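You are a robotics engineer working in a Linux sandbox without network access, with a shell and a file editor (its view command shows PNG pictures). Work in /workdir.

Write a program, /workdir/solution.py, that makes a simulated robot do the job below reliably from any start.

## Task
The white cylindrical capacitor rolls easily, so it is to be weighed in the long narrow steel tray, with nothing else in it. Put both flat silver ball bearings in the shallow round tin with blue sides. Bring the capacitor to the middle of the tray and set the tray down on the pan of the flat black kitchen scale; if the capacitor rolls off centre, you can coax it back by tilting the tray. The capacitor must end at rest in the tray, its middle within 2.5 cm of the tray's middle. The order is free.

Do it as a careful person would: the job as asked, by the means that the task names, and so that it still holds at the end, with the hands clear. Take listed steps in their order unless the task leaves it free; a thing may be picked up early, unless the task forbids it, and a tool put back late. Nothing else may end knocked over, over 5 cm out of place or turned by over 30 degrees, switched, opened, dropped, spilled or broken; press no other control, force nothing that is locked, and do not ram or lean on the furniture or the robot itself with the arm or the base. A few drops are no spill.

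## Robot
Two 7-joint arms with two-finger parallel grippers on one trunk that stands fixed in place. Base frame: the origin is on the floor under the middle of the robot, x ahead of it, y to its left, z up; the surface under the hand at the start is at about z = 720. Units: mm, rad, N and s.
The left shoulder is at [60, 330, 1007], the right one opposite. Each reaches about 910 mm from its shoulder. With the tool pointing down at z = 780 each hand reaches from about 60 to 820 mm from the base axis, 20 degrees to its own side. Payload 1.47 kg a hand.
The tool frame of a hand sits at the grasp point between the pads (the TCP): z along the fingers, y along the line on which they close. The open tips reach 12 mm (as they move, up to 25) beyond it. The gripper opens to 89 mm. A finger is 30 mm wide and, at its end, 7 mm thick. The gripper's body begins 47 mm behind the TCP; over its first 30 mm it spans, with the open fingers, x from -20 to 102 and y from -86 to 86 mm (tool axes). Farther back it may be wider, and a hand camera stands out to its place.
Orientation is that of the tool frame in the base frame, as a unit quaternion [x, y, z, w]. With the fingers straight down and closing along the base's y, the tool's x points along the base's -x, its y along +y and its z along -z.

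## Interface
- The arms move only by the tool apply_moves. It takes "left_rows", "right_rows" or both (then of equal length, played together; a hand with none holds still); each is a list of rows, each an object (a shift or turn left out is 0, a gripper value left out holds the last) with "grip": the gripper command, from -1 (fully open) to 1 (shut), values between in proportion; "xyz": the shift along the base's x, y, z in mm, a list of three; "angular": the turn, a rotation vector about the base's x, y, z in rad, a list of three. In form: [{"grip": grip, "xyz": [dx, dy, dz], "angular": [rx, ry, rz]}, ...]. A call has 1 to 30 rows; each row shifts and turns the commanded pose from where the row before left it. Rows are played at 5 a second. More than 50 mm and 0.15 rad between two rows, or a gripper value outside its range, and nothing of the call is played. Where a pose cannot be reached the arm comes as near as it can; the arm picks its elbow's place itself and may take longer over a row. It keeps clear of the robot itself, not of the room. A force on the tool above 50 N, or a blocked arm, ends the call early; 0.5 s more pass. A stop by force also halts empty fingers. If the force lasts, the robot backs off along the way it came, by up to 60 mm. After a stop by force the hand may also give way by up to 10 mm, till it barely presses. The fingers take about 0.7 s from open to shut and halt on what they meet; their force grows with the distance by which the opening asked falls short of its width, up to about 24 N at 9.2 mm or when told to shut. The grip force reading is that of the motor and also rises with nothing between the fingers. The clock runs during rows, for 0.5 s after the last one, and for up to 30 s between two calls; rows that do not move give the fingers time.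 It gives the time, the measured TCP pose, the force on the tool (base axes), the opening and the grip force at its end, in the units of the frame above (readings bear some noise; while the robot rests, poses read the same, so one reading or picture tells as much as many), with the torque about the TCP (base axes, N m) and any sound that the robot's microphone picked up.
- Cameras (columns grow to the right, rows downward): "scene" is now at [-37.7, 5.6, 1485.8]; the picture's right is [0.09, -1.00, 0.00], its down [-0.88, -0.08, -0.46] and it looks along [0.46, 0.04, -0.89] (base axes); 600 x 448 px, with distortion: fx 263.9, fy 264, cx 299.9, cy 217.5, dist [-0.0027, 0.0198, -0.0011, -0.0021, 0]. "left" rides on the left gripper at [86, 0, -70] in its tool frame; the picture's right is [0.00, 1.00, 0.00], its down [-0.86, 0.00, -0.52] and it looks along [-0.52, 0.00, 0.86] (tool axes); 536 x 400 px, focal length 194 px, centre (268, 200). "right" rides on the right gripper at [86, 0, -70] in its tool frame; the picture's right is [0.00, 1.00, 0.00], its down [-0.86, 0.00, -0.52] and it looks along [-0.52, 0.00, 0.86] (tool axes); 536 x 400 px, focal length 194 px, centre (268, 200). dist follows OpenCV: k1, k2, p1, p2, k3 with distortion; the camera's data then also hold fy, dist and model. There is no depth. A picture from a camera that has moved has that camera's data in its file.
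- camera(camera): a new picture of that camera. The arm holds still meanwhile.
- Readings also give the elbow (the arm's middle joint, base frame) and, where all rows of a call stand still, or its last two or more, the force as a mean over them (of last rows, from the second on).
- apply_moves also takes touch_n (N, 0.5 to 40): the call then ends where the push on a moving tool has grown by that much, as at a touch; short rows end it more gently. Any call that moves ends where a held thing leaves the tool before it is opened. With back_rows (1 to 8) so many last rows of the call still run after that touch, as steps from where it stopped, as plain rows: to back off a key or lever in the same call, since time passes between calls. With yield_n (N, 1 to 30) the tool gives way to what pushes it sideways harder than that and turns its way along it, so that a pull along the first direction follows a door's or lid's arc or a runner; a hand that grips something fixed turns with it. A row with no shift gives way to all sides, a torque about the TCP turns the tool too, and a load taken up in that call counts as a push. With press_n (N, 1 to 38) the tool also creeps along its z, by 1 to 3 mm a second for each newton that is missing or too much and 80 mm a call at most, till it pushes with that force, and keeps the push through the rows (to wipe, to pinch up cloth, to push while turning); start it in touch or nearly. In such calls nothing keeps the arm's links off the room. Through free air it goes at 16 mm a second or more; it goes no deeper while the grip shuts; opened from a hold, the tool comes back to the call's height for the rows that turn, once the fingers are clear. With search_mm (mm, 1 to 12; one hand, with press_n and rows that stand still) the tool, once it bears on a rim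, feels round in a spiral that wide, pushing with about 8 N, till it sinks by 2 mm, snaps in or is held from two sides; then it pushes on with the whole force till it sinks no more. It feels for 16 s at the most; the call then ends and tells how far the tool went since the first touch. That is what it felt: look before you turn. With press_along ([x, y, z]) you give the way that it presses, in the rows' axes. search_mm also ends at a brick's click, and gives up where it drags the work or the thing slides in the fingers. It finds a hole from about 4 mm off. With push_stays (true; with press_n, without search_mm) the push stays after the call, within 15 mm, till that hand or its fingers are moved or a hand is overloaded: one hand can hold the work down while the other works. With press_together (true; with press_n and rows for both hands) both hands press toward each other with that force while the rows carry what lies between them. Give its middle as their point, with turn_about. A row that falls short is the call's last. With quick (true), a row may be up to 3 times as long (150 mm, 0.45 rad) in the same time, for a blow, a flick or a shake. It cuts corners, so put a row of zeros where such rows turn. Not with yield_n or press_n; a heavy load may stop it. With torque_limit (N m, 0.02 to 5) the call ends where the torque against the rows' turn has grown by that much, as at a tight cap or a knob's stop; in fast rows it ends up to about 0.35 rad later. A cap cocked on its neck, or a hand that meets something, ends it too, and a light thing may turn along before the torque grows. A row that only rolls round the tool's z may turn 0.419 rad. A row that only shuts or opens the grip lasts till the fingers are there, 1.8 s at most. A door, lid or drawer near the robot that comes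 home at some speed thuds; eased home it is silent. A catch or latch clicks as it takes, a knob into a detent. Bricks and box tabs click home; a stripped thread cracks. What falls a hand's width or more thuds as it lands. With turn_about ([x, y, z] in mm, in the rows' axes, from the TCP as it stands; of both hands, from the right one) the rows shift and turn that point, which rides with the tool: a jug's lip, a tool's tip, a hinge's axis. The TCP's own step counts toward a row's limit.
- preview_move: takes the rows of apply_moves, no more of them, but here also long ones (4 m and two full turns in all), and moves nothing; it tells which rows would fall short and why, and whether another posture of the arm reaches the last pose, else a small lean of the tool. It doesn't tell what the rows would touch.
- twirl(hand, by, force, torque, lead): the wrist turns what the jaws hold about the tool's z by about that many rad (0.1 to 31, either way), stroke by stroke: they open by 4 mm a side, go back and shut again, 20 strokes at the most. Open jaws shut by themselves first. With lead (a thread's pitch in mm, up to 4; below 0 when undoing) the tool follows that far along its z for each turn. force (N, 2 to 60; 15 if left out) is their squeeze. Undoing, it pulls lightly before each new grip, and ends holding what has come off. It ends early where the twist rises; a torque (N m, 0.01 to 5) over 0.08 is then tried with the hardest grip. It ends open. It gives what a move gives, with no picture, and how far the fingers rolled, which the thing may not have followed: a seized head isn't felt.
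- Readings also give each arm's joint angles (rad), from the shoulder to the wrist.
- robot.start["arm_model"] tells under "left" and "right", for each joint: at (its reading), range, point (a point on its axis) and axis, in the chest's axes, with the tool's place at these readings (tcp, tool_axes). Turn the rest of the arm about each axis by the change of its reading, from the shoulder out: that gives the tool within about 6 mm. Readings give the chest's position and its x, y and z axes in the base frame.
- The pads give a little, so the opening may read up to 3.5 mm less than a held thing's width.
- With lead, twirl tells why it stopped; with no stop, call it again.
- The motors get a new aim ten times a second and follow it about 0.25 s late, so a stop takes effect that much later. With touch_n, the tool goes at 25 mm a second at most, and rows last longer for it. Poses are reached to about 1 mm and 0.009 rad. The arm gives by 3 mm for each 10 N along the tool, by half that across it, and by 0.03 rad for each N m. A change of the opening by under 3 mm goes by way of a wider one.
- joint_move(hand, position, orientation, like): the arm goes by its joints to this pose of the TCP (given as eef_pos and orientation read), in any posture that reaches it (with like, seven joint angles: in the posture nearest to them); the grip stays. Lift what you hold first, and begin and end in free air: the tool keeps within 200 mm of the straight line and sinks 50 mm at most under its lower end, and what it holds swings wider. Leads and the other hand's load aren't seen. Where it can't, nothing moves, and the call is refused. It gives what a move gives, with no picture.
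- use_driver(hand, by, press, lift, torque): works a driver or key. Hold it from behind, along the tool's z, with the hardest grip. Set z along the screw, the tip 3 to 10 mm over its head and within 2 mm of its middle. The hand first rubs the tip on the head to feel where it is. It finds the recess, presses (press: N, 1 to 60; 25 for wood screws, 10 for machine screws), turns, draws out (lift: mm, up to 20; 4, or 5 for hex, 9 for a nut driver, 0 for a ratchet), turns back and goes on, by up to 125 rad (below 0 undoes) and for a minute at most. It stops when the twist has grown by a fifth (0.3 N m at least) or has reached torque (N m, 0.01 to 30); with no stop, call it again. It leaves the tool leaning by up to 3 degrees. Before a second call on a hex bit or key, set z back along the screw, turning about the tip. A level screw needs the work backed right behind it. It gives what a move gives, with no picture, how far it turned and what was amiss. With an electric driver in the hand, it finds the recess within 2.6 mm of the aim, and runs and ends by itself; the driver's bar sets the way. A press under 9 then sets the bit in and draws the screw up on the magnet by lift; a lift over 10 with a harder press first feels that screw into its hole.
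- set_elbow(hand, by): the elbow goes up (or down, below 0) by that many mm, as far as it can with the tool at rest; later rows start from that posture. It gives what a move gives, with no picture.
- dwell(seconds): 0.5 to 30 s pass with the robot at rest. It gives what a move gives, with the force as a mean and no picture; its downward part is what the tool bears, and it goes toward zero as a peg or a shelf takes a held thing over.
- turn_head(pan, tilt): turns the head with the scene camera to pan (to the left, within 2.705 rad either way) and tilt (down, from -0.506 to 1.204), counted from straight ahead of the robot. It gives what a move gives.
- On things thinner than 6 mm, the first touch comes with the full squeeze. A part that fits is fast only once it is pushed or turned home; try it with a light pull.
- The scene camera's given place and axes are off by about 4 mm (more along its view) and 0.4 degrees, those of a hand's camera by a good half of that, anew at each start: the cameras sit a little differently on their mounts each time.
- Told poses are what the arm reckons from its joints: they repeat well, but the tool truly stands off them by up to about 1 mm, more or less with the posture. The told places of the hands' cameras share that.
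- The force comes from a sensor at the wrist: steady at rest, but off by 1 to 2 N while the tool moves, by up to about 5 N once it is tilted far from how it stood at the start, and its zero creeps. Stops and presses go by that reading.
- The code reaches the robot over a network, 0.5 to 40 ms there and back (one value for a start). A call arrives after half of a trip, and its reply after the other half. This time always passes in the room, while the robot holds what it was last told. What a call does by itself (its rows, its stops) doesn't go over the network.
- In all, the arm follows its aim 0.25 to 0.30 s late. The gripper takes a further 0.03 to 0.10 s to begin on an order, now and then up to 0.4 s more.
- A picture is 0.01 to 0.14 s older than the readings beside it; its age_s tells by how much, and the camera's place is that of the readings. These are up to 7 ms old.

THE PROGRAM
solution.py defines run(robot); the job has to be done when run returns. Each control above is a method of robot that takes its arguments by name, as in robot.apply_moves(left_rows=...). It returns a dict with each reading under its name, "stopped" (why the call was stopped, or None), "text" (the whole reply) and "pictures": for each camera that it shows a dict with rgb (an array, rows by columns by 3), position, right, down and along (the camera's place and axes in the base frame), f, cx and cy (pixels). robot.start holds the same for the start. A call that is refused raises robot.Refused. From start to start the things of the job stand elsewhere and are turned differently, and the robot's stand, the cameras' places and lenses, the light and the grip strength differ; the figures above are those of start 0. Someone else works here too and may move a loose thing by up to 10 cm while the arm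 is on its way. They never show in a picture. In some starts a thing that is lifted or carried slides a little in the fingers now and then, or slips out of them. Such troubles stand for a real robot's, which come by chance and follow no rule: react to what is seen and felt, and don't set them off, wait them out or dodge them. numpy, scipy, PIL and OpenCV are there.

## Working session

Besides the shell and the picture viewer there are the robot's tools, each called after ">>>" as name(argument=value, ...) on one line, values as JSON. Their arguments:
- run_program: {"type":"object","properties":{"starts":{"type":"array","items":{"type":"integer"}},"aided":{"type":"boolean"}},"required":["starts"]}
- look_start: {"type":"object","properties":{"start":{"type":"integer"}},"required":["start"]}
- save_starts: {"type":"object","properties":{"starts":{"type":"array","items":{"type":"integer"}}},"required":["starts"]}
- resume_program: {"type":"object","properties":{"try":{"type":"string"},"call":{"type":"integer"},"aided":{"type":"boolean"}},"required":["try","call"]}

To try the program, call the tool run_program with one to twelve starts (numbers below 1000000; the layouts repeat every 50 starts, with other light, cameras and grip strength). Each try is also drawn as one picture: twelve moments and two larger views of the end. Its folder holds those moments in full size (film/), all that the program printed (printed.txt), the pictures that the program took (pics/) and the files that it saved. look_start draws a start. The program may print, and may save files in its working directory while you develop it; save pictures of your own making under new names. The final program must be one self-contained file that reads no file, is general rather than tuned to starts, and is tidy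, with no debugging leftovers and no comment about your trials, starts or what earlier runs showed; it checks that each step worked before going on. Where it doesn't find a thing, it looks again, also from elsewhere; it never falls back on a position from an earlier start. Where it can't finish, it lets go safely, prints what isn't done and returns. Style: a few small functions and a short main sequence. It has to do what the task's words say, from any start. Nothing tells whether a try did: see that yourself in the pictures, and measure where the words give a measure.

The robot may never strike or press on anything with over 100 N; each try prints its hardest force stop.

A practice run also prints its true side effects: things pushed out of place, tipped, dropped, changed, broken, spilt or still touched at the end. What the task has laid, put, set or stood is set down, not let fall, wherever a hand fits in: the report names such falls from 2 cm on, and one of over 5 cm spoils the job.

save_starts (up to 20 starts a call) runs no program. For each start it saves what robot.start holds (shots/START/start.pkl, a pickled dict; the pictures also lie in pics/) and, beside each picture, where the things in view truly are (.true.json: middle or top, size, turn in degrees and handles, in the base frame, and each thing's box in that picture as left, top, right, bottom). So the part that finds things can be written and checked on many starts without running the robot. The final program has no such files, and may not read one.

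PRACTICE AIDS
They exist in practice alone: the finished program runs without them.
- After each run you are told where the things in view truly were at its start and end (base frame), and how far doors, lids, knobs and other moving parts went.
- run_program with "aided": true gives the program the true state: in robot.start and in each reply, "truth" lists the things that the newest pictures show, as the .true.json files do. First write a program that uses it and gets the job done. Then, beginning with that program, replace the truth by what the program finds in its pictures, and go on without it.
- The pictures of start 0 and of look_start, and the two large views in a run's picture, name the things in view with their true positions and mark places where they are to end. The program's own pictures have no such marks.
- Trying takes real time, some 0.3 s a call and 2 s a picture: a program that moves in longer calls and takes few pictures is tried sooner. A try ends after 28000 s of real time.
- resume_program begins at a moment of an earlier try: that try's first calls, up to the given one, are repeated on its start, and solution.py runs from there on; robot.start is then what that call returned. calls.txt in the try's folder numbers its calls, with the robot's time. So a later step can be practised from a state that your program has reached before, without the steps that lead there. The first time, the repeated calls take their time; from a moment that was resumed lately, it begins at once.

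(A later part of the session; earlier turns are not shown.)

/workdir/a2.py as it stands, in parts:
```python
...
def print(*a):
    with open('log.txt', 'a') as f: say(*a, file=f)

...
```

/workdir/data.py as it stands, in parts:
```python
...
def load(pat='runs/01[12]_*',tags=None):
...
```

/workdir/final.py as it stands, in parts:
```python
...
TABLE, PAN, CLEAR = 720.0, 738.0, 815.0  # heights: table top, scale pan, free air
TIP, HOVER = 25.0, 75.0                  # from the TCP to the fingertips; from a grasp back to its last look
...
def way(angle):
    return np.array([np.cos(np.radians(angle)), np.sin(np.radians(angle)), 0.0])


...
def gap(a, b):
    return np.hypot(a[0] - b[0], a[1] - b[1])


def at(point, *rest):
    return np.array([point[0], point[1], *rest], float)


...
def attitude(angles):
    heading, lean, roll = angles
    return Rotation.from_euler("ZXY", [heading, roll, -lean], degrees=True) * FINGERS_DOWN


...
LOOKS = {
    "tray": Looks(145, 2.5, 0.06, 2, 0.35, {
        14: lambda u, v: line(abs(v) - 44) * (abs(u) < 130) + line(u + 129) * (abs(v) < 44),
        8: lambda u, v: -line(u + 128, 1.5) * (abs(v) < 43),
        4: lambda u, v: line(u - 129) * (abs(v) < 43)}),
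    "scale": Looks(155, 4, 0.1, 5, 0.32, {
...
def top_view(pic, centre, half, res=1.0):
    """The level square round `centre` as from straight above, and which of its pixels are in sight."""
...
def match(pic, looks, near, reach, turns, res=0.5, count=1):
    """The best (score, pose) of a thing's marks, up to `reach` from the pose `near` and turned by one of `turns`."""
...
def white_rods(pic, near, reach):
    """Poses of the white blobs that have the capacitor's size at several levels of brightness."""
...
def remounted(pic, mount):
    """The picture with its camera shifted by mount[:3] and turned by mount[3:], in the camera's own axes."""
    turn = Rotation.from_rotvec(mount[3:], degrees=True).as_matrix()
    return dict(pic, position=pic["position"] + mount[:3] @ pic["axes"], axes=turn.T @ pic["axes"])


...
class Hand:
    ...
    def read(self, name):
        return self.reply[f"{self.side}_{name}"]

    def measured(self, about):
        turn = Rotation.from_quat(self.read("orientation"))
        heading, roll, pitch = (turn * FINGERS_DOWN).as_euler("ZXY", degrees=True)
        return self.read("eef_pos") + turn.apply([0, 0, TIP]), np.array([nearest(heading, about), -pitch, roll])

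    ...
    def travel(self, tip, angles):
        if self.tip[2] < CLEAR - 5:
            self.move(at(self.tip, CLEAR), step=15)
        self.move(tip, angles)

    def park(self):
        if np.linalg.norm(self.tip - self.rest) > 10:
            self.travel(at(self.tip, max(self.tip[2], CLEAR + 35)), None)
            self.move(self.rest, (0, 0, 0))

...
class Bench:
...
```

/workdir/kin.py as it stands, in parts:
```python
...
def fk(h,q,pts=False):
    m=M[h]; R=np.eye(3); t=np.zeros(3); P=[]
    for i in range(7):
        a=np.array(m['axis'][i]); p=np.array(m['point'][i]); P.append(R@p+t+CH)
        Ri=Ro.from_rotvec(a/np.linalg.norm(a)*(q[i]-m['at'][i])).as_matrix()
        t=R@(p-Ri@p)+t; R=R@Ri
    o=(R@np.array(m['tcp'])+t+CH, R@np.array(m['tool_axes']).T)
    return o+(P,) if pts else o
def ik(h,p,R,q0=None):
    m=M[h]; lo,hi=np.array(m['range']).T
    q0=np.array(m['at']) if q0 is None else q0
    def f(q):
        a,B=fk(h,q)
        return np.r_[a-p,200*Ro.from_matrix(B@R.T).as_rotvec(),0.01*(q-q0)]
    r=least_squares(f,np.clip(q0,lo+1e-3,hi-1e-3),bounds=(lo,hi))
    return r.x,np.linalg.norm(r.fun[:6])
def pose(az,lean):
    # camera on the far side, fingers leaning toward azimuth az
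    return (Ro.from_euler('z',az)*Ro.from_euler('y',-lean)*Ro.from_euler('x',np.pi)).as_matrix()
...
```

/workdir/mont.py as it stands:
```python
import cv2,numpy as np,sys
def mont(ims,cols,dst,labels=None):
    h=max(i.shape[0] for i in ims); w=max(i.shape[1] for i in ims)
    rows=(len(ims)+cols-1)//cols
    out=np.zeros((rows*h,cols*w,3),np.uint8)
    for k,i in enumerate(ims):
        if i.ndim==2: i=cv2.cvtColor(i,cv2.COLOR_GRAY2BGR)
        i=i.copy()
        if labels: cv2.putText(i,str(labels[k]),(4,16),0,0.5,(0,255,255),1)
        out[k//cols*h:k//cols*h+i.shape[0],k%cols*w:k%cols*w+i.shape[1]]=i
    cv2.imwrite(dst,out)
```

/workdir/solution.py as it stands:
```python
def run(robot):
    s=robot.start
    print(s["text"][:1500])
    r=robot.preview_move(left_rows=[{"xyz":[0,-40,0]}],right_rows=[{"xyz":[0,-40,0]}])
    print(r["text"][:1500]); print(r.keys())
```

>>> resume_program(try="015_start54", call=224)

```text
start 54: the program ran to its end; ended at 402 s after 1 calls; force stops 0; side effects: iron tray is still touched; picture: runs/016_start54/film.png
truly, at the start (base frame, mm): ball bearing middle [761.0, 51.0, 727.0], turned 52.0 degrees; shallow liner tin middle [561.0, 91.0, 731.0], turned 92.0 degrees; ball bearing middle [723.0, 4.0, 727.0], turned 52.0 degrees; new fan capacitor middle [829.0, 151.0, 734.0], turned 52.0 degrees; steel iron tray top [773.0, 66.0, 722.0], turned 52.0 degrees; steel iron tray middle [773.0, 66.0, 727.0], turned 52.0 degrees; kitchen scale pan top [702.0, -220.0, 738.0], turned 90.0 degrees; open varnish tin middle [535.0, -290.0, 763.0], turned 90.0 degrees; steel varnish cup middle [535.0, -180.0, 751.0], turned 90.0 degrees; fibre slot wedge middle [508.0, 189.0, 721.0], turned 104.0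 degrees; insulation film square middle [507.0, 328.0, 720.0], its own corners [[522.0, 322.0, 720.0], [514.0, 343.0, 720.0], [492.0, 335.0, 720.0], [500.0, 313.0, 720.0]], 100% lying open; fibre slot wedge middle [527.0, 185.0, 721.0], turned 96.0 degrees; insulation film square middle [545.0, 320.0, 720.0], its own corners [[550.0, 304.0, 720.0], [561.0, 324.0, 720.0], [540.0, 336.0, 720.0], [529.0, 316.0, 720.0]], 100% lying open; fibre slot wedge middle [546.0, 189.0, 721.0], turned 88.0 degrees; fan rotor middle [320.0, 219.0, 743.0], turned 90.0 degrees; insulation film square middle [507.0, 364.0, 720.0], its own corners [[523.0, 363.0, 720.0], [509.0, 381.0, 720.0], [490.0, 366.0, 720.0], [504.0, 348.0, 720.0]], 100% lying open
truly, at the end (base frame, mm): ball bearing middle [549.0, 76.0, 729.0], turned 116.0 degrees; shallow liner tin middle [561.0, 91.0, 731.0], turned 92.0 degrees; ball bearing middle [573.0, 105.0, 729.0], turned -77.0 degrees; new fan capacitor middle [707.0, -165.0, 762.0], turned 97.0 degrees; steel iron tray top [697.0, -166.0, 749.0], turned 97.0 degrees; steel iron tray middle [697.0, -166.0, 754.0], turned 97.0 degrees; kitchen scale pan top [702.0, -220.0, 738.0], turned 90.0 degrees; kitchen scale middle [720.0, -220.0, 729.0], turned 90.0 degrees; wiping rag middle [534.0, -27.0, 723.0], its own corners [[595.0, -90.0, 723.0], [584.0, 38.0, 723.0], [476.0, 35.0, 724.0], [487.0, -93.0, 723.0]], 100% lying open; pressboard terminal plate middle [710.0, -420.0, 722.0], turned 90.0 degrees; steel varnish cup middle [535.0, -180.0, 751.0], turned 90.0 degrees; kitchen scale tare button middle [806.0, -165.0, 739.0], slid to -0.0 (shut 0.0, open 2.0); open varnish tin middle [535.0, -290.0, 763.0], turned 90.0 degrees; fibre slot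 wedge middle [565.0, 185.0, 721.0], turned 80.0 degrees; fibre slot wedge middle [546.0, 189.0, 721.0], turned 88.0 degrees; fibre slot wedge middle [527.0, 185.0, 721.0], turned 96.0 degrees
truly, parts that move: kitchen scale tare button slides from 0 (shut) to 2 (open) mm: -0 at the start, -0 to -0 on the way, -0 at the end
time_s: 402.4
left_eef_pos: [638.9, -61.8, 777.7]
left_orientation: [0.75, -0.657, 0.058, 0.051]
left_wrist_force: [-0.3, -7.1, -3.7]
left_ft_torque: [0.13, 0.05, -0.07]
left_opening: 2.2
left_finger_force: 23.6
left_joint angles: [3.074, -1.531, -1.623, 1.112, -1.45, 1.398, -0.403]
left_elbow: [356.0, 296.9, 1016.1]
left hand out of reach, approached as far as the arm can: row 26 (row 26: joint 1 at its end (1 is at the shoulder); short by 10.0 mm and 0.0 rad)
right_eef_pos: [716.1, -293.8, 775.4]
right_orientation: [0.998, 0.068, -0.001, -0.004]
right_wrist_force: [0.2, 6.7, -1.7]
right_ft_torque: [0.16, 0.12, -0.52]
right_opening: 2.2
right_finger_force: 23.9
right_joint angles: [-0.007, 0.867, 0.086, 1.319, -0.068, 0.96, -0.047]
right_elbow: [317.0, -326.8, 1156.9]
left joints allow a turn about the tool's z of: [2.618, -3.316]
right joints allow a turn about the tool's z of: [3.491, -3.316]
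chest position: [0.1, 0.0, 1007.0]
chest axes: [[1.0, -0.0001, -0.0001], [0.0001, 1.0, 0.0], [0.0001, 0.0, 1.0]]
head pan, tilt: [-0.227, 0.922]
left hand would fall short: row 1 (row 1: joint 1 at its end (1 is at the shoulder); short by 40.0 mm and 0.0 rad; another posture of the arm reaches the last pose)
dict_keys(['stopped', 'text', 'left hand would fall short', 'pictures'])
```

```bash
cd /workdir && python3 -c "
import pickle,numpy as np
for s in range(0,30,2):
    st=pickle.load(open(f'shots/{s}/start.pkl','rb'))
    print(s,st['left_joint angles'],np.round(st['left_eef_pos']),st['right_joint angles'],np.round(st['right_eef_pos']))
from kin import *
for h,sg in(('left',1),('right',-1)):
  for p in ([450,380*sg,975],[650,-100,800],[700,200,800]):
    for hd in (-90,0,90):
      q,e=ik(h,np.array(p,float),pose(np.radians(hd),0),np.array([0,.5,0,1.5,0,1,0.]))
      print(h,p,hd,q.round(2),round(e,1), fk(h,q,True)[2][3].round())
"

```

```text
0 [1.819, -0.705, -1.414, 1.862, -0.7, 1.447, -2.587] [ 541.  314. 1006.] [-1.115, 0.337, 1.543, 2.032, -0.375, 1.127, -2.55] [ 512. -186.  955.]
2 [0.686, -0.269, -0.253, 2.135, -0.072, 1.269, -2.679] [ 429.  174. 1028.] [1.384, -0.239, -1.009, 2.157, -0.223, 1.124, -2.656] [ 473. -200.  971.]
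4 [0.661, -0.36, -0.267, 2.117, -0.096, 1.375, -2.71] [ 416.  204. 1061.] [1.421, -0.218, -1.143, 2.089, -0.218, 1.152, -2.765] [ 498. -240.  981.]
6 [1.51, -0.524, -1.159, 2.199, -0.51, 1.216, -2.543] [469. 255. 969.] [0.471, -0.075, 0.068, 1.913, 0.003, 1.3, -2.606] [ 453.  -95. 1040.]
8 [2.133, -0.712, -1.567, 1.78, -0.721, 1.414, -2.436] [562. 229. 986.] [1.454, -0.288, -0.883, 2.051, -0.23, 1.285, -2.482] [ 442. -138. 1026.]
10 [2.075, -0.6, -1.695, 1.735, -0.609, 1.365, -2.646] [582. 292. 991.] [0.452, -0.068, 0.072, 2.073, 0.005, 1.136, -2.621] [ 451. -104.  982.]
12 [1.267, -0.494, -0.864, 2.135, -0.377, 1.358, -2.594] [ 444.  248. 1032.] [1.445, -0.396, -0.881, 2.121, -0.316, 1.297, -2.45] [ 432. -164. 1021.]
14 [0.703, -0.208, -0.23, 2.035, -0.049, 1.309, -2.653] [ 438.  148. 1044.] [0.972, -0.182, -0.452, 1.974, -0.082, 1.333, -2.597] [ 444. -133. 1051.]
16 [1.471, -0.543, -1.154, 2.248, -0.534, 1.189, -2.546] [463. 266. 956.] [-0.869, 0.761, 1.426, 1.646, -0.763, 1.415, -2.494] [ 604. -242.  970.]
18 [0.62, -0.485, -0.291, 2.244, -0.138, 1.365, -2.754] [ 393.  244. 1048.] [0.972, -0.195, -0.457, 1.983, -0.087, 1.333, -2.597] [ 442. -137. 1052.]
20 [0.672, -0.335, -0.272, 2.18, -0.091, 1.286, -2.7] [ 420.  196. 1031.] [0.747, -0.138, -0.234, 1.96, -0.033, 1.316, -2.618] [ 447. -121. 1046.]
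22 [0.789, -0.173, -0.295, 2.03, -0.051, 1.276, -2.628] [ 443.  135. 1032.] [1.459, -0.635, -1.019, 2.246, -0.55, 1.307, -2.445] [ 438. -243.  987.]
24 [0.675, -0.332, -0.269, 2.149, -0.089, 1.316, -2.697] [ 420.  194. 1042.] [1.449, -0.386, -0.88, 2.101, -0.305, 1.306, -2.454] [ 434. -161. 1026.]
26 [-0.524, 0.463, 0.885, 1.637, -0.377, 1.222, -2.7] [614. 221. 958.] [0.288, -0.026, 0.059, 2.049, 0.002, 1.119, -2.796] [ 495. -172.  974.]
28 [0.705, -0.194, -0.222, 2.018, -0.045, 1.311, -2.644] [ 440.  142. 1045.] [1.34, -0.658, -0.78, 2.178, -0.447, 1.477, -2.419] [ 402. -229. 1052.]
left [450, 380, 975] -90 [ 0.12 -0.27 -0.23  2.29 -0.07  1.12 -1.64] 0.0 [  34.  345. 1303.]
left [450, 380, 975] 0 [-0.05 -0.26 -0.07  2.29 -0.02  1.11 -0.11] 0.0 [  35.  332. 1303.]
left [450, 380, 975] 90 [-0.22 -0.26  0.08  2.29  0.02  1.11  1.42] 0.0 [  37.  320. 1303.]
left [650, -100, 800] -90 [ 0.63  1.33  0.    0.4  -0.    1.39 -0.94] 4.0 [ 300.  155. 1025.]
left [650, -100, 800] 0 [ 0.63  1.33  0.    0.4  -0.    1.39  0.63] 4.0 [ 300.  155. 1025.]
left [650, -100, 800] 90 [ 0.63  1.33  0.    0.4  -0.    1.39  2.2 ] 4.1 [ 300.  155. 1025.]
left [700, 200, 800] -90 [ 0.    0.83  0.29  1.34 -0.25  1.01 -1.24] 0.0 [ 311.  315. 1167.]
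left [700, 200, 800] 0 [ 0.19  0.81  0.02  1.34 -0.02  0.99  0.21] 0.0 [ 304.  283. 1171.]
left [700, 200, 800] 90 [ 0.38  0.83 -0.26  1.34  0.22  1.    1.65] 0.0 [ 297.  250. 1167.]
right [450, -380, 975] -90 [-0.22 -0.26  0.08  2.29  0.02  1.11  1.42] 0.0 [  37. -320. 1303.]
right [450, -380, 975] 0 [-0.05 -0.26 -0.07  2.29 -0.02  1.11 -0.11] 0.0 [  35. -332. 1303.]
right [450, -380, 975] 90 [ 0.12 -0.27 -0.22  2.29 -0.07  1.12 -1.64] 0.0 [  34. -345. 1303.]
right [650, -100, 800] -90 [ 0.56  0.75 -0.25  1.47  0.21  0.95  1.82] 0.0 [ 268. -215. 1185.]
right [650, -100, 800] 0 [ 0.34  0.74  0.04  1.47 -0.03  0.93  0.39] 0.0 [ 282. -249. 1188.]
right [650, -100, 800] 90 [ 0.13  0.77  0.32  1.46 -0.27  0.96 -1.04] 0.0 [ 295. -282. 1184.]
right [700, 200, 800] -90 [ 0.69  1.38 -0.    0.4   0.    1.11  2.26] 69.0 [ 289. -140. 1012.]
right [700, 200, 800] 0 [ 0.69  1.38 -0.    0.4   0.    1.11  0.69] 69.0 [ 289. -140. 1012.]
right [700, 200, 800] 90 [ 0.69  1.38  0.    0.4  -0.    1.11 -0.88] 69.0 [ 289. -140. 1012.]
```

```bash
cd /workdir && cat final.py > solution.py && cat >> solution.py <<'E'

def run(robot):
    b=Bench(robot)
    def show(t,h): print(t,h.side,h.reply['time_s'],np.round(h.read('joint angles'),2).tolist(),np.round(h.read('elbow')).tolist(),np.round(h.read('eef_pos')).tolist())
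    for h in b.hands:
        h.rest=np.array([590,400*np.sign(h.rest[1]),960.])
        show('start',h)
        try:
            r=robot.joint_move(hand=h.side,position=(h.rest+[0,0,TIP]).tolist(),orientation=attitude((0,0,0)).as_quat().tolist(),like=[0,.5,0,1.5,0,1,0])
            h.reply=r; h.tip,h.angles=h.measured(0)
        except robot.Refused as e: print('refused',e)
        show('rest',h)
    h=b.left
    for spot,hd in (((770,50),-100),((770,50),70),((450,100),0),((770,50),-100),((700,-100),0),((450,300),0),((770,50),70)):
        angles, tip = (hd, 25, 0), at(spot, TABLE + 140) - (55 + 0.15 * 140) * way(hd)
        h.travel(tip,angles); show('view',h)
    r=robot.set_elbow(hand='left',by=300); h.reply=r; show('elbow',h); print(r['stopped'], [l for l in r['text'].split('\n') if 'elbow' in l and '_' not in l])
    h.park(); show('park',h)
E
```

```text
(no output)
```

>>> run_program(starts=[58,66], aided=true)

```text
start 58: the program ran to its end; ended at 41 s after 12 calls; force stops 0; side effects: none; picture: runs/017_start58/film.png
truly, at the start (base frame, mm): ball bearing middle [771.0, 24.0, 727.0], turned 112.0 degrees; shallow liner tin middle [489.0, 100.0, 731.0], turned -42.0 degrees; ball bearing middle [793.0, -32.0, 727.0], turned 112.0 degrees; new fan capacitor middle [717.0, 133.0, 734.0], turned 112.0 degrees; steel iron tray top [763.0, 42.0, 722.0], turned 112.0 degrees; steel iron tray middle [763.0, 42.0, 727.0], turned 112.0 degrees; kitchen scale pan top [752.0, -220.0, 738.0], turned 90.0 degrees; fan rotor middle [370.0, 219.0, 743.0], turned 90.0 degrees; motor shell middle [370.0, -160.0, 734.0], turned 90.0 degrees; steel varnish cup middle [585.0, -180.0, 751.0], turned 90.0 degrees; open varnish tin middle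 [585.0, -290.0, 763.0], turned 90.0 degrees; insulation film square middle [557.0, 328.0, 720.0], its own corners [[572.0, 322.0, 720.0], [564.0, 343.0, 720.0], [542.0, 335.0, 720.0], [550.0, 313.0, 720.0]], 100% lying open; rewound round stator middle [370.0, -20.0, 738.0], turned 90.0 degrees; insulation film square middle [557.0, 364.0, 720.0], its own corners [[573.0, 363.0, 720.0], [559.0, 381.0, 720.0], [540.0, 366.0, 720.0], [554.0, 348.0, 720.0]], 100% lying open; insulation film square middle [595.0, 320.0, 720.0], its own corners [[600.0, 304.0, 720.0], [611.0, 324.0, 720.0], [590.0, 336.0, 720.0], [579.0, 316.0, 720.0]], 100% lying open; insulation film square middle [595.0, 356.0, 720.0], its own corners [[604.0, 342.0, 720.0], [609.0, 365.0, 720.0], [586.0, 370.0, 720.0], [581.0, 348.0, 720.0]], 100% lying open
truly, at the end (base frame, mm): ball bearing middle [771.0, 24.0, 727.0], turned 112.0 degrees; shallow liner tin middle [489.0, 100.0, 731.0], turned -42.0 degrees; ball bearing middle [793.0, -32.0, 727.0], turned 112.0 degrees; new fan capacitor middle [717.0, 133.0, 734.0], turned 112.0 degrees; steel iron tray top [763.0, 42.0, 722.0], turned 112.0 degrees; steel iron tray middle [763.0, 42.0, 727.0], turned 112.0 degrees; kitchen scale pan top [752.0, -220.0, 738.0], turned 90.0 degrees; open varnish tin middle [585.0, -290.0, 763.0], turned 90.0 degrees; insulation film square middle [595.0, 392.0, 720.0], its own corners [[608.0, 382.0, 720.0], [606.0, 405.0, 720.0], [582.0, 403.0, 720.0], [584.0, 380.0, 720.0]], 100% lying open; insulation film square middle [557.0, 400.0, 720.0], its own corners [[573.0, 403.0, 720.0], [554.0, 417.0, 720.0], [541.0, 397.0, 720.0], [559.0, 384.0, 720.0]], 100% lying open; insulation film square middle [595.0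, 356.0, 720.0], its own corners [[604.0, 342.0, 720.0], [609.0, 365.0, 720.0], [586.0, 370.0, 720.0], [581.0, 348.0, 720.0]], 100% lying open; insulation film square middle [557.0, 364.0, 720.0], its own corners [[573.0, 363.0, 720.0], [559.0, 381.0, 720.0], [540.0, 366.0, 720.0], [554.0, 348.0, 720.0]], 100% lying open; insulation film square middle [557.0, 328.0, 720.0], its own corners [[572.0, 322.0, 720.0], [564.0, 343.0, 720.0], [542.0, 335.0, 720.0], [550.0, 313.0, 720.0]], 100% lying open; insulation film square middle [595.0, 320.0, 720.0], its own corners [[600.0, 304.0, 720.0], [611.0, 324.0, 720.0], [590.0, 336.0, 720.0], [579.0, 316.0, 720.0]], 100% lying open; bearing cup middle [665.0, 528.0, 728.0], turned 90.0 degrees; pressboard terminal plate middle [760.0, -420.0, 722.0], turned 90.0 degrees
start left 0.0 [0.66, -0.39, -0.29, 2.22, -0.11, 1.3, -2.72] [18.0, 381.0, 1297.0] [410.0, 215.0, 1034.0]
rest left 3.6 [0.14, 0.22, -0.3, 1.74, 0.07, 1.2, -0.18] [172.0, 330.0, 1283.0] [591.0, 400.0, 985.0]
start right 0.0 [1.43, -0.54, -0.83, 2.07, -0.39, 1.46, -2.42] [82.0, -454.0, 1277.0] [419.0, -194.0, 1064.0]
rest right 6.8 [0.1, 0.22, -0.26, 1.73, 0.06, 1.21, -0.18] [173.0, -332.0, 1282.0] [590.0, -401.0, 985.0]
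view left 11.3 [0.07, 1.22, 0.21, 0.42, 0.2, 1.47, -1.49] [351.0, 299.0, 1060.0] [768.0, 155.0, 890.0]
view left 16.4 [0.65, 1.31, -0.55, 0.33, 0.12, 1.39, 1.23] [310.0, 172.0, 1039.0] [739.0, 3.0, 884.0]
view left 19.8 [1.38, -0.42, -0.66, 2.71, -0.98, 0.65, 1.5] [76.0, 415.0, 1292.0] [363.0, 101.0, 883.0]
view left 23.8 [3.07, -1.34, -2.02, 0.44, -0.65, 1.49, -1.34] [353.0, 304.0, 1052.0] [763.0, 135.0, 882.0]
view left 27.6 [3.06, -1.31, -1.62, 1.42, -1.73, 1.45, 1.33] [347.0, 300.0, 1079.0] [618.0, -94.0, 882.0]
view left 31.3 [1.2, -1.66, -1.11, 2.98, -1.5, 1.49, 1.03] [-4.0, 621.0, 1006.0] [362.0, 299.0, 884.0]
view left 36.2 [0.73, 1.23, -0.51, 0.45, 0.04, 1.52, 1.61] [295.0, 155.0, 1061.0] [694.0, 8.0, 883.0]
elbow left 37.1 [0.73, 1.23, -0.51, 0.45, 0.04, 1.52, 1.61] [295.0, 155.0, 1061.0] [694.0, 8.0, 884.0]
None []
park left 41.3 [0.3, 0.23, -0.48, 1.73, 0.12, 1.21, -0.21] [175.0, 320.0, 1281.0] [590.0, 399.0, 985.0]

start 66: the program ran to its end; ended at 41 s after 12 calls; force stops 0; side effects: none; picture: runs/017_start66/film.png
truly, at the start (base frame, mm): ball bearing middle [786.0, 68.0, 727.0], turned 51.0 degrees; shallow liner tin middle [606.0, 106.0, 731.0], turned -120.0 degrees; ball bearing middle [748.0, 21.0, 727.0], turned 51.0 degrees; new fan capacitor middle [856.0, 167.0, 734.0], turned 51.0 degrees; steel iron tray top [799.0, 83.0, 722.0], turned 51.0 degrees; steel iron tray middle [799.0, 83.0, 727.0], turned 51.0 degrees; kitchen scale pan top [752.0, -220.0, 738.0], turned 90.0 degrees; steel varnish cup middle [585.0, -180.0, 751.0], turned 90.0 degrees; open varnish tin middle [585.0, -290.0, 763.0], turned 90.0 degrees; fan rotor middle [370.0, 219.0, 743.0], turned 90.0 degrees; fibre slot wedge middle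 [558.0, 189.0, 721.0], turned 104.0 degrees; motor shell middle [370.0, -160.0, 734.0], turned 90.0 degrees; fibre slot wedge middle [577.0, 185.0, 721.0], turned 96.0 degrees; insulation film square middle [557.0, 328.0, 720.0], its own corners [[572.0, 322.0, 720.0], [564.0, 343.0, 720.0], [542.0, 335.0, 720.0], [550.0, 313.0, 720.0]], 100% lying open; fibre slot wedge middle [596.0, 189.0, 721.0], turned 88.0 degrees; wiping rag middle [584.0, -27.0, 723.0], its own corners [[645.0, -90.0, 723.0], [634.0, 38.0, 723.0], [526.0, 35.0, 724.0], [537.0, -93.0, 723.0]], 100% lying open
truly, at the end (base frame, mm): ball bearing middle [786.0, 68.0, 727.0], turned 51.0 degrees; shallow liner tin middle [606.0, 106.0, 731.0], turned -120.0 degrees; ball bearing middle [748.0, 21.0, 727.0], turned 51.0 degrees; new fan capacitor middle [856.0, 167.0, 734.0], turned 51.0 degrees; steel iron tray top [799.0, 83.0, 722.0], turned 51.0 degrees; steel iron tray middle [799.0, 83.0, 727.0], turned 51.0 degrees; kitchen scale pan top [752.0, -220.0, 738.0], turned 90.0 degrees; open varnish tin middle [585.0, -290.0, 763.0], turned 90.0 degrees; insulation film square middle [595.0, 392.0, 720.0], its own corners [[608.0, 382.0, 720.0], [606.0, 405.0, 720.0], [582.0, 403.0, 720.0], [584.0, 380.0, 720.0]], 100% lying open; insulation film square middle [557.0, 400.0, 720.0], its own corners [[573.0, 403.0, 720.0], [554.0, 417.0, 720.0], [541.0, 397.0, 720.0], [559.0, 384.0, 720.0]], 100% lying open; insulation film square middle [595.0, 356.0, 720.0], its own corners [[604.0, 342.0, 720.0], [609.0, 365.0, 720.0], [586.0, 370.0, 720.0], [581.0, 348.0, 720.0]], 100% lying open; insulation film square middle [557.0, 364.0, 720.0], its own corners [[573.0, 363.0, 720.0], [559.0, 381.0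, 720.0], [540.0, 366.0, 720.0], [554.0, 348.0, 720.0]], 100% lying open; insulation film square middle [557.0, 328.0, 720.0], its own corners [[572.0, 322.0, 720.0], [564.0, 343.0, 720.0], [542.0, 335.0, 720.0], [550.0, 313.0, 720.0]], 100% lying open; insulation film square middle [595.0, 320.0, 720.0], its own corners [[600.0, 304.0, 720.0], [611.0, 324.0, 720.0], [590.0, 336.0, 720.0], [579.0, 316.0, 720.0]], 100% lying open; bearing cup middle [665.0, 528.0, 728.0], turned 90.0 degrees; pressboard terminal plate middle [760.0, -420.0, 722.0], turned 90.0 degrees
truly, parts that move: kitchen scale tare button slides from 0 (shut) to 2 (open) mm: -0 at the start, -0 to -0 on the way, -0 at the end
start left 0.0 [1.6, -0.49, -1.19, 2.1, -0.48, 1.26, -2.53] [113.0, 448.0, 1275.0] [480.0, 235.0, 991.0]
rest left 3.4 [0.11, 0.22, -0.27, 1.73, 0.06, 1.2, -0.17] [173.0, 332.0, 1283.0] [590.0, 401.0, 985.0]
start right 0.0 [-1.06, 0.56, 1.62, 1.94, -0.58, 1.28, -2.39] [181.0, -437.0, 1257.0] [518.0, -179.0, 976.0]
rest right 6.7 [0.09, 0.22, -0.24, 1.73, 0.06, 1.21, -0.17] [173.0, -333.0, 1282.0] [590.0, -400.0, 985.0]
view left 11.1 [0.07, 1.21, 0.2, 0.44, 0.21, 1.46, -1.5] [351.0, 299.0, 1062.0] [767.0, 155.0, 889.0]
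view left 16.2 [0.64, 1.33, -0.54, 0.3, 0.12, 1.4, 1.23] [312.0, 174.0, 1034.0] [739.0, 4.0, 883.0]
view left 19.8 [1.44, -0.43, -0.7, 2.71, -1.01, 0.68, 1.52] [82.0, 419.0, 1290.0] [363.0, 100.0, 883.0]
view left 23.8 [3.07, -1.35, -1.98, 0.42, -0.69, 1.5, -1.34] [353.0, 302.0, 1051.0] [763.0, 134.0, 883.0]
view left 27.4 [3.06, -1.31, -1.62, 1.43, -1.73, 1.45, 1.33] [347.0, 301.0, 1081.0] [617.0, -94.0, 883.0]
view left 31.2 [1.2, -1.65, -1.12, 2.98, -1.52, 1.49, 1.04] [-4.0, 621.0, 1008.0] [364.0, 300.0, 884.0]
view left 36.1 [0.72, 1.24, -0.5, 0.42, 0.04, 1.53, 1.61] [297.0, 157.0, 1057.0] [694.0, 8.0, 884.0]
elbow left 37.0 [0.72, 1.24, -0.5, 0.43, 0.04, 1.53, 1.61] [297.0, 157.0, 1057.0] [694.0, 8.0, 883.0]
None []
park left 41.4 [0.3, 0.23, -0.47, 1.74, 0.11, 1.2, -0.21] [174.0, 320.0, 1282.0] [590.0, 400.0, 985.0]
```

```bash
cd /workdir && echo == 66; sed -n 110,140p runs/015_start66/log.txt | cut -c1-160; echo == 69; sed -n 1,32p runs/015_start69/log.txt | cut -c1-160;  echo == 76; grep -v "search" runs/015_start76/log.txt | sed -n 10,52p | cut -c1-170
```

```text
== 66
  release left [677.6,-96,756] w 2.2 fz -1.1; right [794.7,-313.3,743.8] w 2.5 fz -2.3
    SHORT left [671.9,-77.8,807.6] [-72.6,20.3,0] [5.6,-17.2,-51.9]
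    SHORT right [789.7,-316.8,798.4] [18.2,6.1,1.8] [3.8,3.6,-49.1]
tray_on_scale t=535
    SHORT left [677.5,-95,815] [-73.2,20.3,0.1] [0,0.1,-59.4]
    SHORT left [677.5,-95,850] [-73.2,20.3,0.1] [0,0,-94.4]
      true 92 {'capacitor': '[724,-201,753,107,0]', 'tray': '[753,-190,745,107,0]'}
    search scale #92+1 [753,-218.5,720,-0.5] err 1.8
    search tray #93+1 [754.5,-190,738,107] err 1.5
    search tray #94+1 [754.5,-190.5,738,107] err 1.6
capacitor_in_middle t=548
    search tray #95+1 [754.5,-190,738,107] err 1.5
    search capacitor #96+1 [726.6,-201.5,738,105.5] err 2.7
    search capacitor #97+1 [726.4,-201.3,738,105.5] err 2.4
    confirm tray #99 [753.5,-190,738,107] err 0.5
    SHORT left [681.6,-102.1,780.6] [-73,18,0] [-5.6,22.4,35.1]
    SHORT left [681.3,-100.7,728.5] [-73,18,0] [-4.8,20.9,80.9]
  TROUBLE seize Refused('row 1 steps farther than a row can; nothing moved')
let_go t=568
tray_on_scale t=568
    SHORT left [676.5,-79.8,850] [-72.4,17.9,0.1] [0.6,0.9,-23]
    search scale #100+1 [753.5,-218,720,-0.5] err 2.5
    search tray #101+1 [754.5,-190.5,738,107] err 1.6
capacitor_in_middle t=577
    search tray #102+1 [754.5,-190,738,107] err 1.5
    search capacitor #103+1 [726.5,-201.1,738,105.3] err 2.5
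    search capacitor #104+1 [726.5,-202.1,738,106.2] err 2.8
    confirm tray #106 [753.5,-189.5,738,107] err 0.7
    SHORT left [681.6,-102.1,780.6] [-73,18,0] [-6.6,21.3,35]
    SHORT left [681.2,-100.8,728.4] [-73,18,-0] [-5.4,19.9,81]
  TROUBLE seize Refused('row 1 steps farther than a row can; nothing moved')
== 69
survey t=0
      true 0 {'bearing': '[720,50,727,0,0] [720,-10,727,0,0]', 'tin': '[417,91,731,0,0]', 'capacitor': '[711,171,734,90,0]', 'tray': '[720,70,727,90,0]', 'scale
    search bearing #0+1 [721.5,51,720,0] err 1.8
  mount right [ 0.24  1.67 -1.36  0.03  0.06  0.03]
  mount left [ 1.95 -0.23  2.08 -0.06 -0.25 -0.05]
  TROUBLE survey Trouble('the tray is nowhere to be seen')
let_go t=100
survey t=100
    search bearing #16+1 [719,50.5,720,0] err 1.1
  mount right [ 1.41  2.25 -1.39  0.01 -0.35  0.14]
    SHORT left [657.3,-26.2,830] [59.8,25,0] [-1.9,22,-0.4]
  mount left [ 2.83 -0.8   2.52  0.01 -0.17  0.06]
    search tray #25+1 [720.5,70,720,89.5] err 0.5
    search tray #26+1 [720,70,720,90] err 0.0
    search tin #27+5 [416.5,93.5,720,0] err 2.5
    search tin #32+1 [417,90.5,720,0] err 0.5
    search scale #33+1 [708,-212.5,720,-4.2] err 9.6
    search scale #34+1 [701.5,-216.5,720,-0.5] err 3.5
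bearings_in_tin t=191
    search tin #35+1 [417,90.5,720,0] err 0.5
    search tray #36+1 [719.5,68.5,720,90] err 1.6
    search bearing #37+1 [719.5,49.5,720,90] err 0.7
    SHORT left [722.1,48,798.7] [-30,3,0] [-2.3,2.2,2.4]
    confirm bearing #38 [721,51.5,720,0] err 1.8
    SHORT left [727,48,758.8] [-30,3,0] [-6.5,2.5,35.1]
    SHORT left [727,48,718.8] [-30,3,0] [-3.3,4.8,44.3]
  TROUBLE seize Trouble('the fingers missed')
let_go t=212
bearings_in_tin t=212
    SHORT left [723.7,52.9,815] [-29.6,4,0] [-0.7,2.1,-18.6]
    search tin #39+1 [416.5,91,720,0] err 0.5
    search tray #40+1 [720,69,720,90] err 1.0
== 76
  release left [532.8,55.1,731.3] w 34.8 fz 0.3
bearings_in_tin t=121
      true 21 {'bearing': '[529,49,729,0,0] [786,-34,727,0,0]'}
  nudge left -124 728.5
bearings_in_tin t=137
      true 22 {'bearing': '[524,42,729,0,0] [786,-34,727,0,0]'}
    confirm bearing #25 [786,-33,720,0] err 1.0
  seize right [6,2,8] [15,21,0] cost 21 dz -1.8 w 34.8 f 27.3
      true 26 {'bearing': '[524,42,729,0,0] [536,116,760,0,0]'}
    confirm tin #26 [534.5,57.5,720,0] err 0.7
  release right [540.6,59.8,742.1] w 34.8 fz 0.9
  nudge right 55 737.5
bearings_in_tin t=191
      true 27 {'bearing': '[526,44,729,0,0] [546,71,735,0,19]'}
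  TROUBLE bearings_in_tin Trouble('the bearing is nowhere to be seen')
let_go t=236
bearings_in_tin t=236
tray_on_scale t=241
capacitor_in_middle t=254
slide_tray t=260
    confirm tray #44 [793,44.5,720,86] err 1.8
    SHORT left [748.3,46.4,761.1] [-94,6,6] [-2.9,3.1,11.9]
    SHORT left [748.3,46.4,721.1] [-94,6,6] [-2,1.9,28.5]
  TROUBLE seize Trouble('the fingers missed')
let_go t=274
tray_on_scale t=274
    SHORT left [746.4,48.3,815] [-93.6,6.3,6.4] [0.3,3.9,-12.8]
    SHORT left [746.4,48.3,850] [-93.5,6.3,6.4] [-0.8,1.7,-34]
capacitor_in_middle t=290
slide_tray t=296
    confirm tray #50 [793,45,720,86] err 1.4
    SHORT left [748.3,46.9,761.1] [-94,6,6] [-1.9,2.9,6.1]
    SHORT left [748.3,46.9,721.1] [-94,6,6] [-1,1.7,2.4]
  seize left [-2,44,6] [-93,6,7] cost 97 dz -2.1 w 2.9 f 24.4
  release left [638.1,21.3,725.3] w 2.3 fz -4.4
tray_on_scale t=321
      true 51 {'capacitor': '[652,123,734,89,0]', 'tray': '[682,22,727,89,0]'}
capacitor_in_middle t=336
    confirm capacitor #55 [653,124.5,720,90] err 1.8
  seize left [0,0,3] [-90,-0,0] cost 4 dz -0.9 w 24.1 f 27.5
    SHORT left [682,20.5,729] [-91,0,0] [-0.4,5.8,-0.7]
  release left [681.8,25.5,722.4] w 24.1 fz -0.1
tray_on_scale t=370
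```

```bash
cd /workdir && python3 - <<'E'
import pickle
from mont import *
def S(s): return pickle.load(open(f'runs/015_start{s}/shots.pkl','rb'))
a=S(50); b=S(63); c=S(66); d=S(76); e=S(69)
L=[(a,11),(a,13),(a,16),(b,35),(b,45),(d,27),(c,53),(c,54),(e,9)]
mont([x[i]['rgb'][:350,:536,::-1] for x,i in L],3,'v/a.png',[x[i]['tag']+str(i) for x,i in L])
E
grep -A14 -m1 capacitor_in runs/015_start56/log.txt | cut -c1-170
```

```text
capacitor_in_middle t=201
    search tray #30+1 [771,121,720,90] err 1.4
    search capacitor #31+1 [763,223,720,90] err 2.8
    confirm capacitor #32 [763.5,224,720,90] err 3.9
  seize left [-1,0,7] [-90,3,6] cost 19 dz -2.7 w 24.5 f 26.2
  release left [770.7,120.1,724.6] w 24.5 fz 0.2
tray_on_scale t=232
      true 33 {'capacitor': '[770,118,734,90,0]'}
    search scale #33+1 [751.5,-169,720,-0.5] err 1.1
    search tray #34+1 [772.5,120.5,720,89.5] err 0.7
capacitor_in_middle t=248
    search tray #35+1 [772.5,120.5,720,89.5] err 0.7
    search capacitor #36+1 [773,118,720,90] err 3.0
    search capacitor #37+1 [773,118,720,90] err 3.0
    confirm tray #39 [773,121,720,89.5] err 1.4
```

View /workdir/v/a.png

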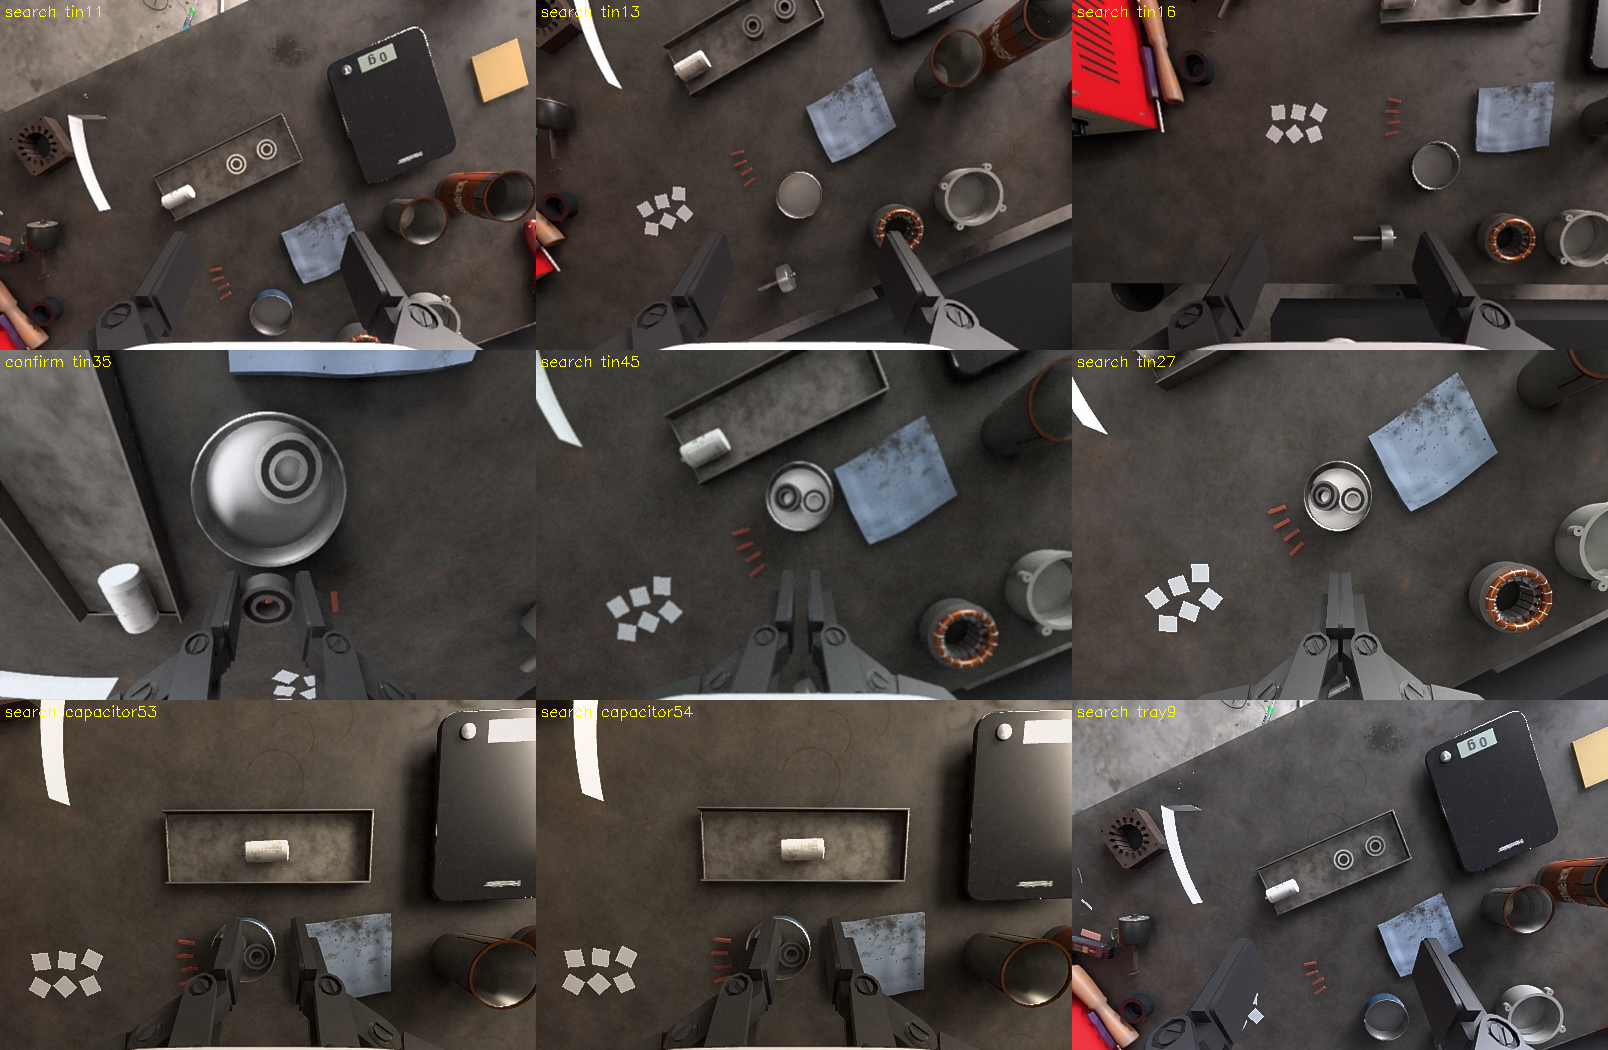

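```bash
cd /workdir && nproc && cat > ds.py <<'E'
import pickle,glob,numpy as np
import final as F
NAMES = {"shallow liner tin": "tin", "new fan capacitor": "capacitor", "steel iron tray": "tray", "kitchen scale pan": "scale", "ball bearing": "bearing"}
def load(pats=('runs/01[345]_*','runs/0[2-9]*','runs/01[89]_*'),dedupe=True):
    out=[]
    for pat in pats:
      for d in sorted(glob.glob(pat)):
        try: S=pickle.load(open(d+'/shots.pkl','rb'))
        except Exception: continue
        seen={}
        for i,s in enumerate(S):
            if not s.get('truth'): continue
            T={}
            for t in s['truth']:
                n=NAMES.get(t['name'])
                if n and ('centre' in t or n=='scale'):
                    c=t.get('centre',t.get('top')); z={'tray':c[2]-7,'tin':720,'scale':720,'bearing':c[2]-7.5,'capacitor':c[2]-14.5}[n]
                    T.setdefault(n,[]).append(np.array([c[0],c[1],z,t['yaw'] if n in('tray','capacitor') else t['yaw']-90 if n=='scale' else 0,t.get('tilt',0)]))
            key=(s['tag'],s['cam'],tuple(np.round(s['tip']/15)),round(s['angles'][0]/15),tuple(np.round(np.concatenate([v[:2] for n in sorted(T) for v in T[n]]+[[0]])/8)))
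            if dedupe and seen.get(key,0)>=1: continue
            seen[key]=seen.get(key,0)+1
            p=F.remounted(dict(s,axes=np.array([s['right'],s['down'],s['along']])),s['mount'])
            p['T']=T; p['id']=f"{d[5:]}#{i}"; p['i']=i; out.append(p)
    return out
def visible(p,pose,r):
    return F.top_view(p,F.at(pose,pose[2]+10),r//4,4)[1].mean()
E
cat > ev2.py <<'E'
import sys,cv2; cv2.setNumThreads(1)
from ds import *
from multiprocessing import Pool
D=load()
name=sys.argv[1]
def one(k):
    p=D[k]; L=F.LOOKS[name]; res=[]
    scan=p['tip'][2]>940
    for t in p['T'].get(name,[])[:1]:
        if not p['tag'].endswith(name) or visible(p,t,L.radius-5)<0.5: continue
        turns=np.arange(-20,21,L.yaw_step) if L.yaw_step else [0]
        near=t[:4]+[11,-7,0,1.]
        c=F.match(p,L,near,140,turns,1.5 if L.yaw_step else 1.0,4)
        fine=np.linspace(-0.75,0.75,7)*L.yaw_step if L.yaw_step else [0]
        c=[F.match(p,L,r,3,fine)[0] for _,r in c]
        tr=[(s,F.gap(q,t)) for s,q in c if F.gap(q,t)<8]
        fa=[s for s,q in c if all(F.gap(q,u)>(8 if name in('tin','bearing') else 30) for u in p['T'][name])]
        res.append((p['id'],p['tag'][:7]+('S' if scan else ''),round(F.gap(p['position'],t)),max(tr,default=(0,99)),max(fa,default=0)))
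    return res
R=sum(Pool(4).map(one,range(len(D))),[])
print(len(D),len(R))
for tag in sorted({r[1] for r in R}):
    r=sorted([x for x in R if x[1]==tag],key=lambda x:x[3][0])
    print(tag,len(r),'true',np.percentile([x[3][0] for x in r],[0,5,25,50]).round(2),'err',np.percentile([x[3][1] for x in r],[50,90,100]).round(1),'false',np.percentile([x[4] for x in r],[50,95,100]).round(2))
    for x in r[:5]: print('   ',x[0],x[2],np.round(x[3],2),round(x[4],2))
E
for n in tray tin scale bearing; do echo == $n; python3 ev2.py $n; done
```

```text
2
== tray
682 172
confirm 47 true [0.3  0.34 0.38 0.4 ] err [1.4 2.1 2.5] false [0.33 0.42 0.46]
    014_start1#46 99 [0.3  1.58] 0.23
    014_start1#40 98 [0.3  1.41] 0.24
    015_start69#136 69 [0.34 0.5 ] 0.26
    015_start76#73 154 [0.35 2.06] 0.25
    015_start76#87 154 [0.35 1.8 ] 0.24
search  103 true [0.34 0.64 0.7  0.72] err [1.4 2.2 3.2] false [0.42 0.47 0.49]
    015_start69#114 266 [0.34 2.  ] 0.28
    015_start76#65 262 [0.38 2.5 ] 0.32
    015_start76#64 234 [0.46 2.5 ] 0.4
    015_start69#113 237 [0.46 2.24] 0.41
    015_start69#88 2 [0.62 1.41] 0.39
search S 22 true [0.44 0.52 0.63 0.66] err [1.8 3.  6.5] false [0.42 0.47 0.47]
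    015_start69#11 259 [0.44 1.12] 0.32
    015_start69#10 308 [0.51 6.52] 0.42
    015_start52#9 31 [0.55 0.71] 0.31
    015_start50#9 78 [0.61 2.24] 0.41
    015_start66#9 113 [0.63 2.24] 0.44
== tin
682 132
confirm 25 true [0.32 0.48 0.58 0.66] err [1.  1.7 2. ] false [0.13 0.16 0.2 ]
    015_start63#35 33 [0.32 0.  ] 0.12
    014_start1#22 4 [0.48 0.71] 0.13
    014_start1#28 7 [0.5 1. ] 0.15
    014_start5#31 37 [0.52 0.5 ] 0.14
    015_start52#30 34 [0.52 0.71] 0.15
search  62 true [0.57 0.58 0.64 0.68] err [1.4 2.5 3.6] false [0.14 0.38 0.41]
    015_start53#26 36 [0.57 1.5 ] 0.14
    014_start22#24 38 [0.57 3.64] 0.14
    014_start22#51 35 [0.57 3.  ] 0.14
    014_start22#30 40 [0.58 3.54] 0.14
    014_start22#25 37 [0.59 3.  ] 0.14
search S 45 true [0.35 0.4  0.5  0.53] err [1.4 3.6 4.3] false [0.14 0.24 0.33]
    015_start50#14 231 [0.35 0.71] 0.11
    014_start22#12 255 [0.37 2.06] 0.2
    015_start66#15 304 [0.39 1.41] 0.13
    015_start52#13 60 [0.43 2.55] 0.12
    015_start63#11 128 [0.46 1.  ] 0.13
== scale
682 80
search  58 true [0.37 0.4  0.43 0.46] err [2.1 4.  4.5] false [0.14 0.2  0.22]
    015_start58#56 38 [0.37 2.06] 0.18
    014_start1#48 36 [0.38 2.69] 0.18
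    015_start69#112 39 [0.4  2.12] 0.18
    014_start1#17 35 [0.4  4.53] 0.14
    014_start1#35 36 [0.4  3.54] 0.14
search S 22 true [0.36 0.36 0.39 0.41] err [3.  5.5 6.2] false [0.14 0.15 0.16]
    015_start52#17 340 [0.36 1.8 ] 0.12
    015_start63#17 287 [0.36 1.12] 0.13
    014_start5#13 289 [0.37 4.72] 0.13
    015_start58#13 298 [0.37 3.81] 0.14
    013_start1#16 103 [0.39 6.18] 0.15
== bearing
682 73
confirm 26 true [0.39 0.43 0.7  0.85] err [1.3 2.5 4.9] false [0.17 0.21 0.22]
    013_start1#47 172 [0.39 1.12] 0.16
    014_start1#27 174 [0.4  2.92] 0.15
    015_start69#97 354 [0.55 2.92] 0.15
    014_start22#28 183 [0.6 1.5] 0.2
    015_start69#91 92 [0.69 1.12] 0.18
search  17 true [0.6  0.64 0.87 0.9 ] err [1.1 2.3 3. ] false [0.2  0.22 0.23]
    013_start1#62 74 [0.6  1.12] 0.22
    013_start1#118 75 [0.65 0.5 ] 0.21
    015_start52#22 46 [0.85 1.8 ] 0.18
    015_start63#22 55 [0.86 0.5 ] 0.17
    015_start69#90 30 [0.87 1.58] 0.23
search S 30 true [0.52 0.57 0.74 0.79] err [2.5 4.  4.7] false [0.2  0.3  0.34]
    015_start63#52 192 [0.52 1.8 ] 0.16
    015_start63#55 497 [0.56 3.61] 0.17
    015_start63#42 104 [0.59 1.12] 0.17
    015_start63#106 104 [0.61 1.41] 0.16
    015_start63#51 105 [0.63 1.8 ] 0.17
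```

```bash
cd /workdir && cat > ev3.py <<'E'
import sys,cv2; cv2.setNumThreads(1)
from ds import *
from mont import *
D=[p for p in load() if p['tag'].endswith('capacitor') and 'capacitor' in p['T'] and p['tip'][2]<940]
ims=[];labs=[]
for p in D:
    t=p['T']['capacitor'][0]
    r=[q for q in F.white_rods(p,t[:4]+[5,5,0,0],40) if F.gap(q,t)<20]
    e=F.gap(r[0],t) if r else 99
    rgb,seen=F.top_view(p,F.at(t,t[2]+14.5),45)
    M=cv2.getRotationMatrix2D((45,45),t[3],1); im=cv2.warpAffine(np.uint8(rgb[...,::-1]),M,(91,91))[15:76]
    ims.append((e,cv2.resize(im,None,fx=1.7,fy=1.7),f"{p['id'][9:]} {e:.0f}"))
print(len(D),np.percentile([e for e,_,_ in ims],[50,75,90,100]))
ims.sort(key=lambda x:-x[0]); ims=ims[:30]+ims[30::3][:30]
mont([i for _,i,_ in ims],10,'v/a.png',[l for _,_,l in ims])
E
python3 ev3.py
```

```text
63 [ 2.73474687  3.53553391  5.2983113  99.        ]
```

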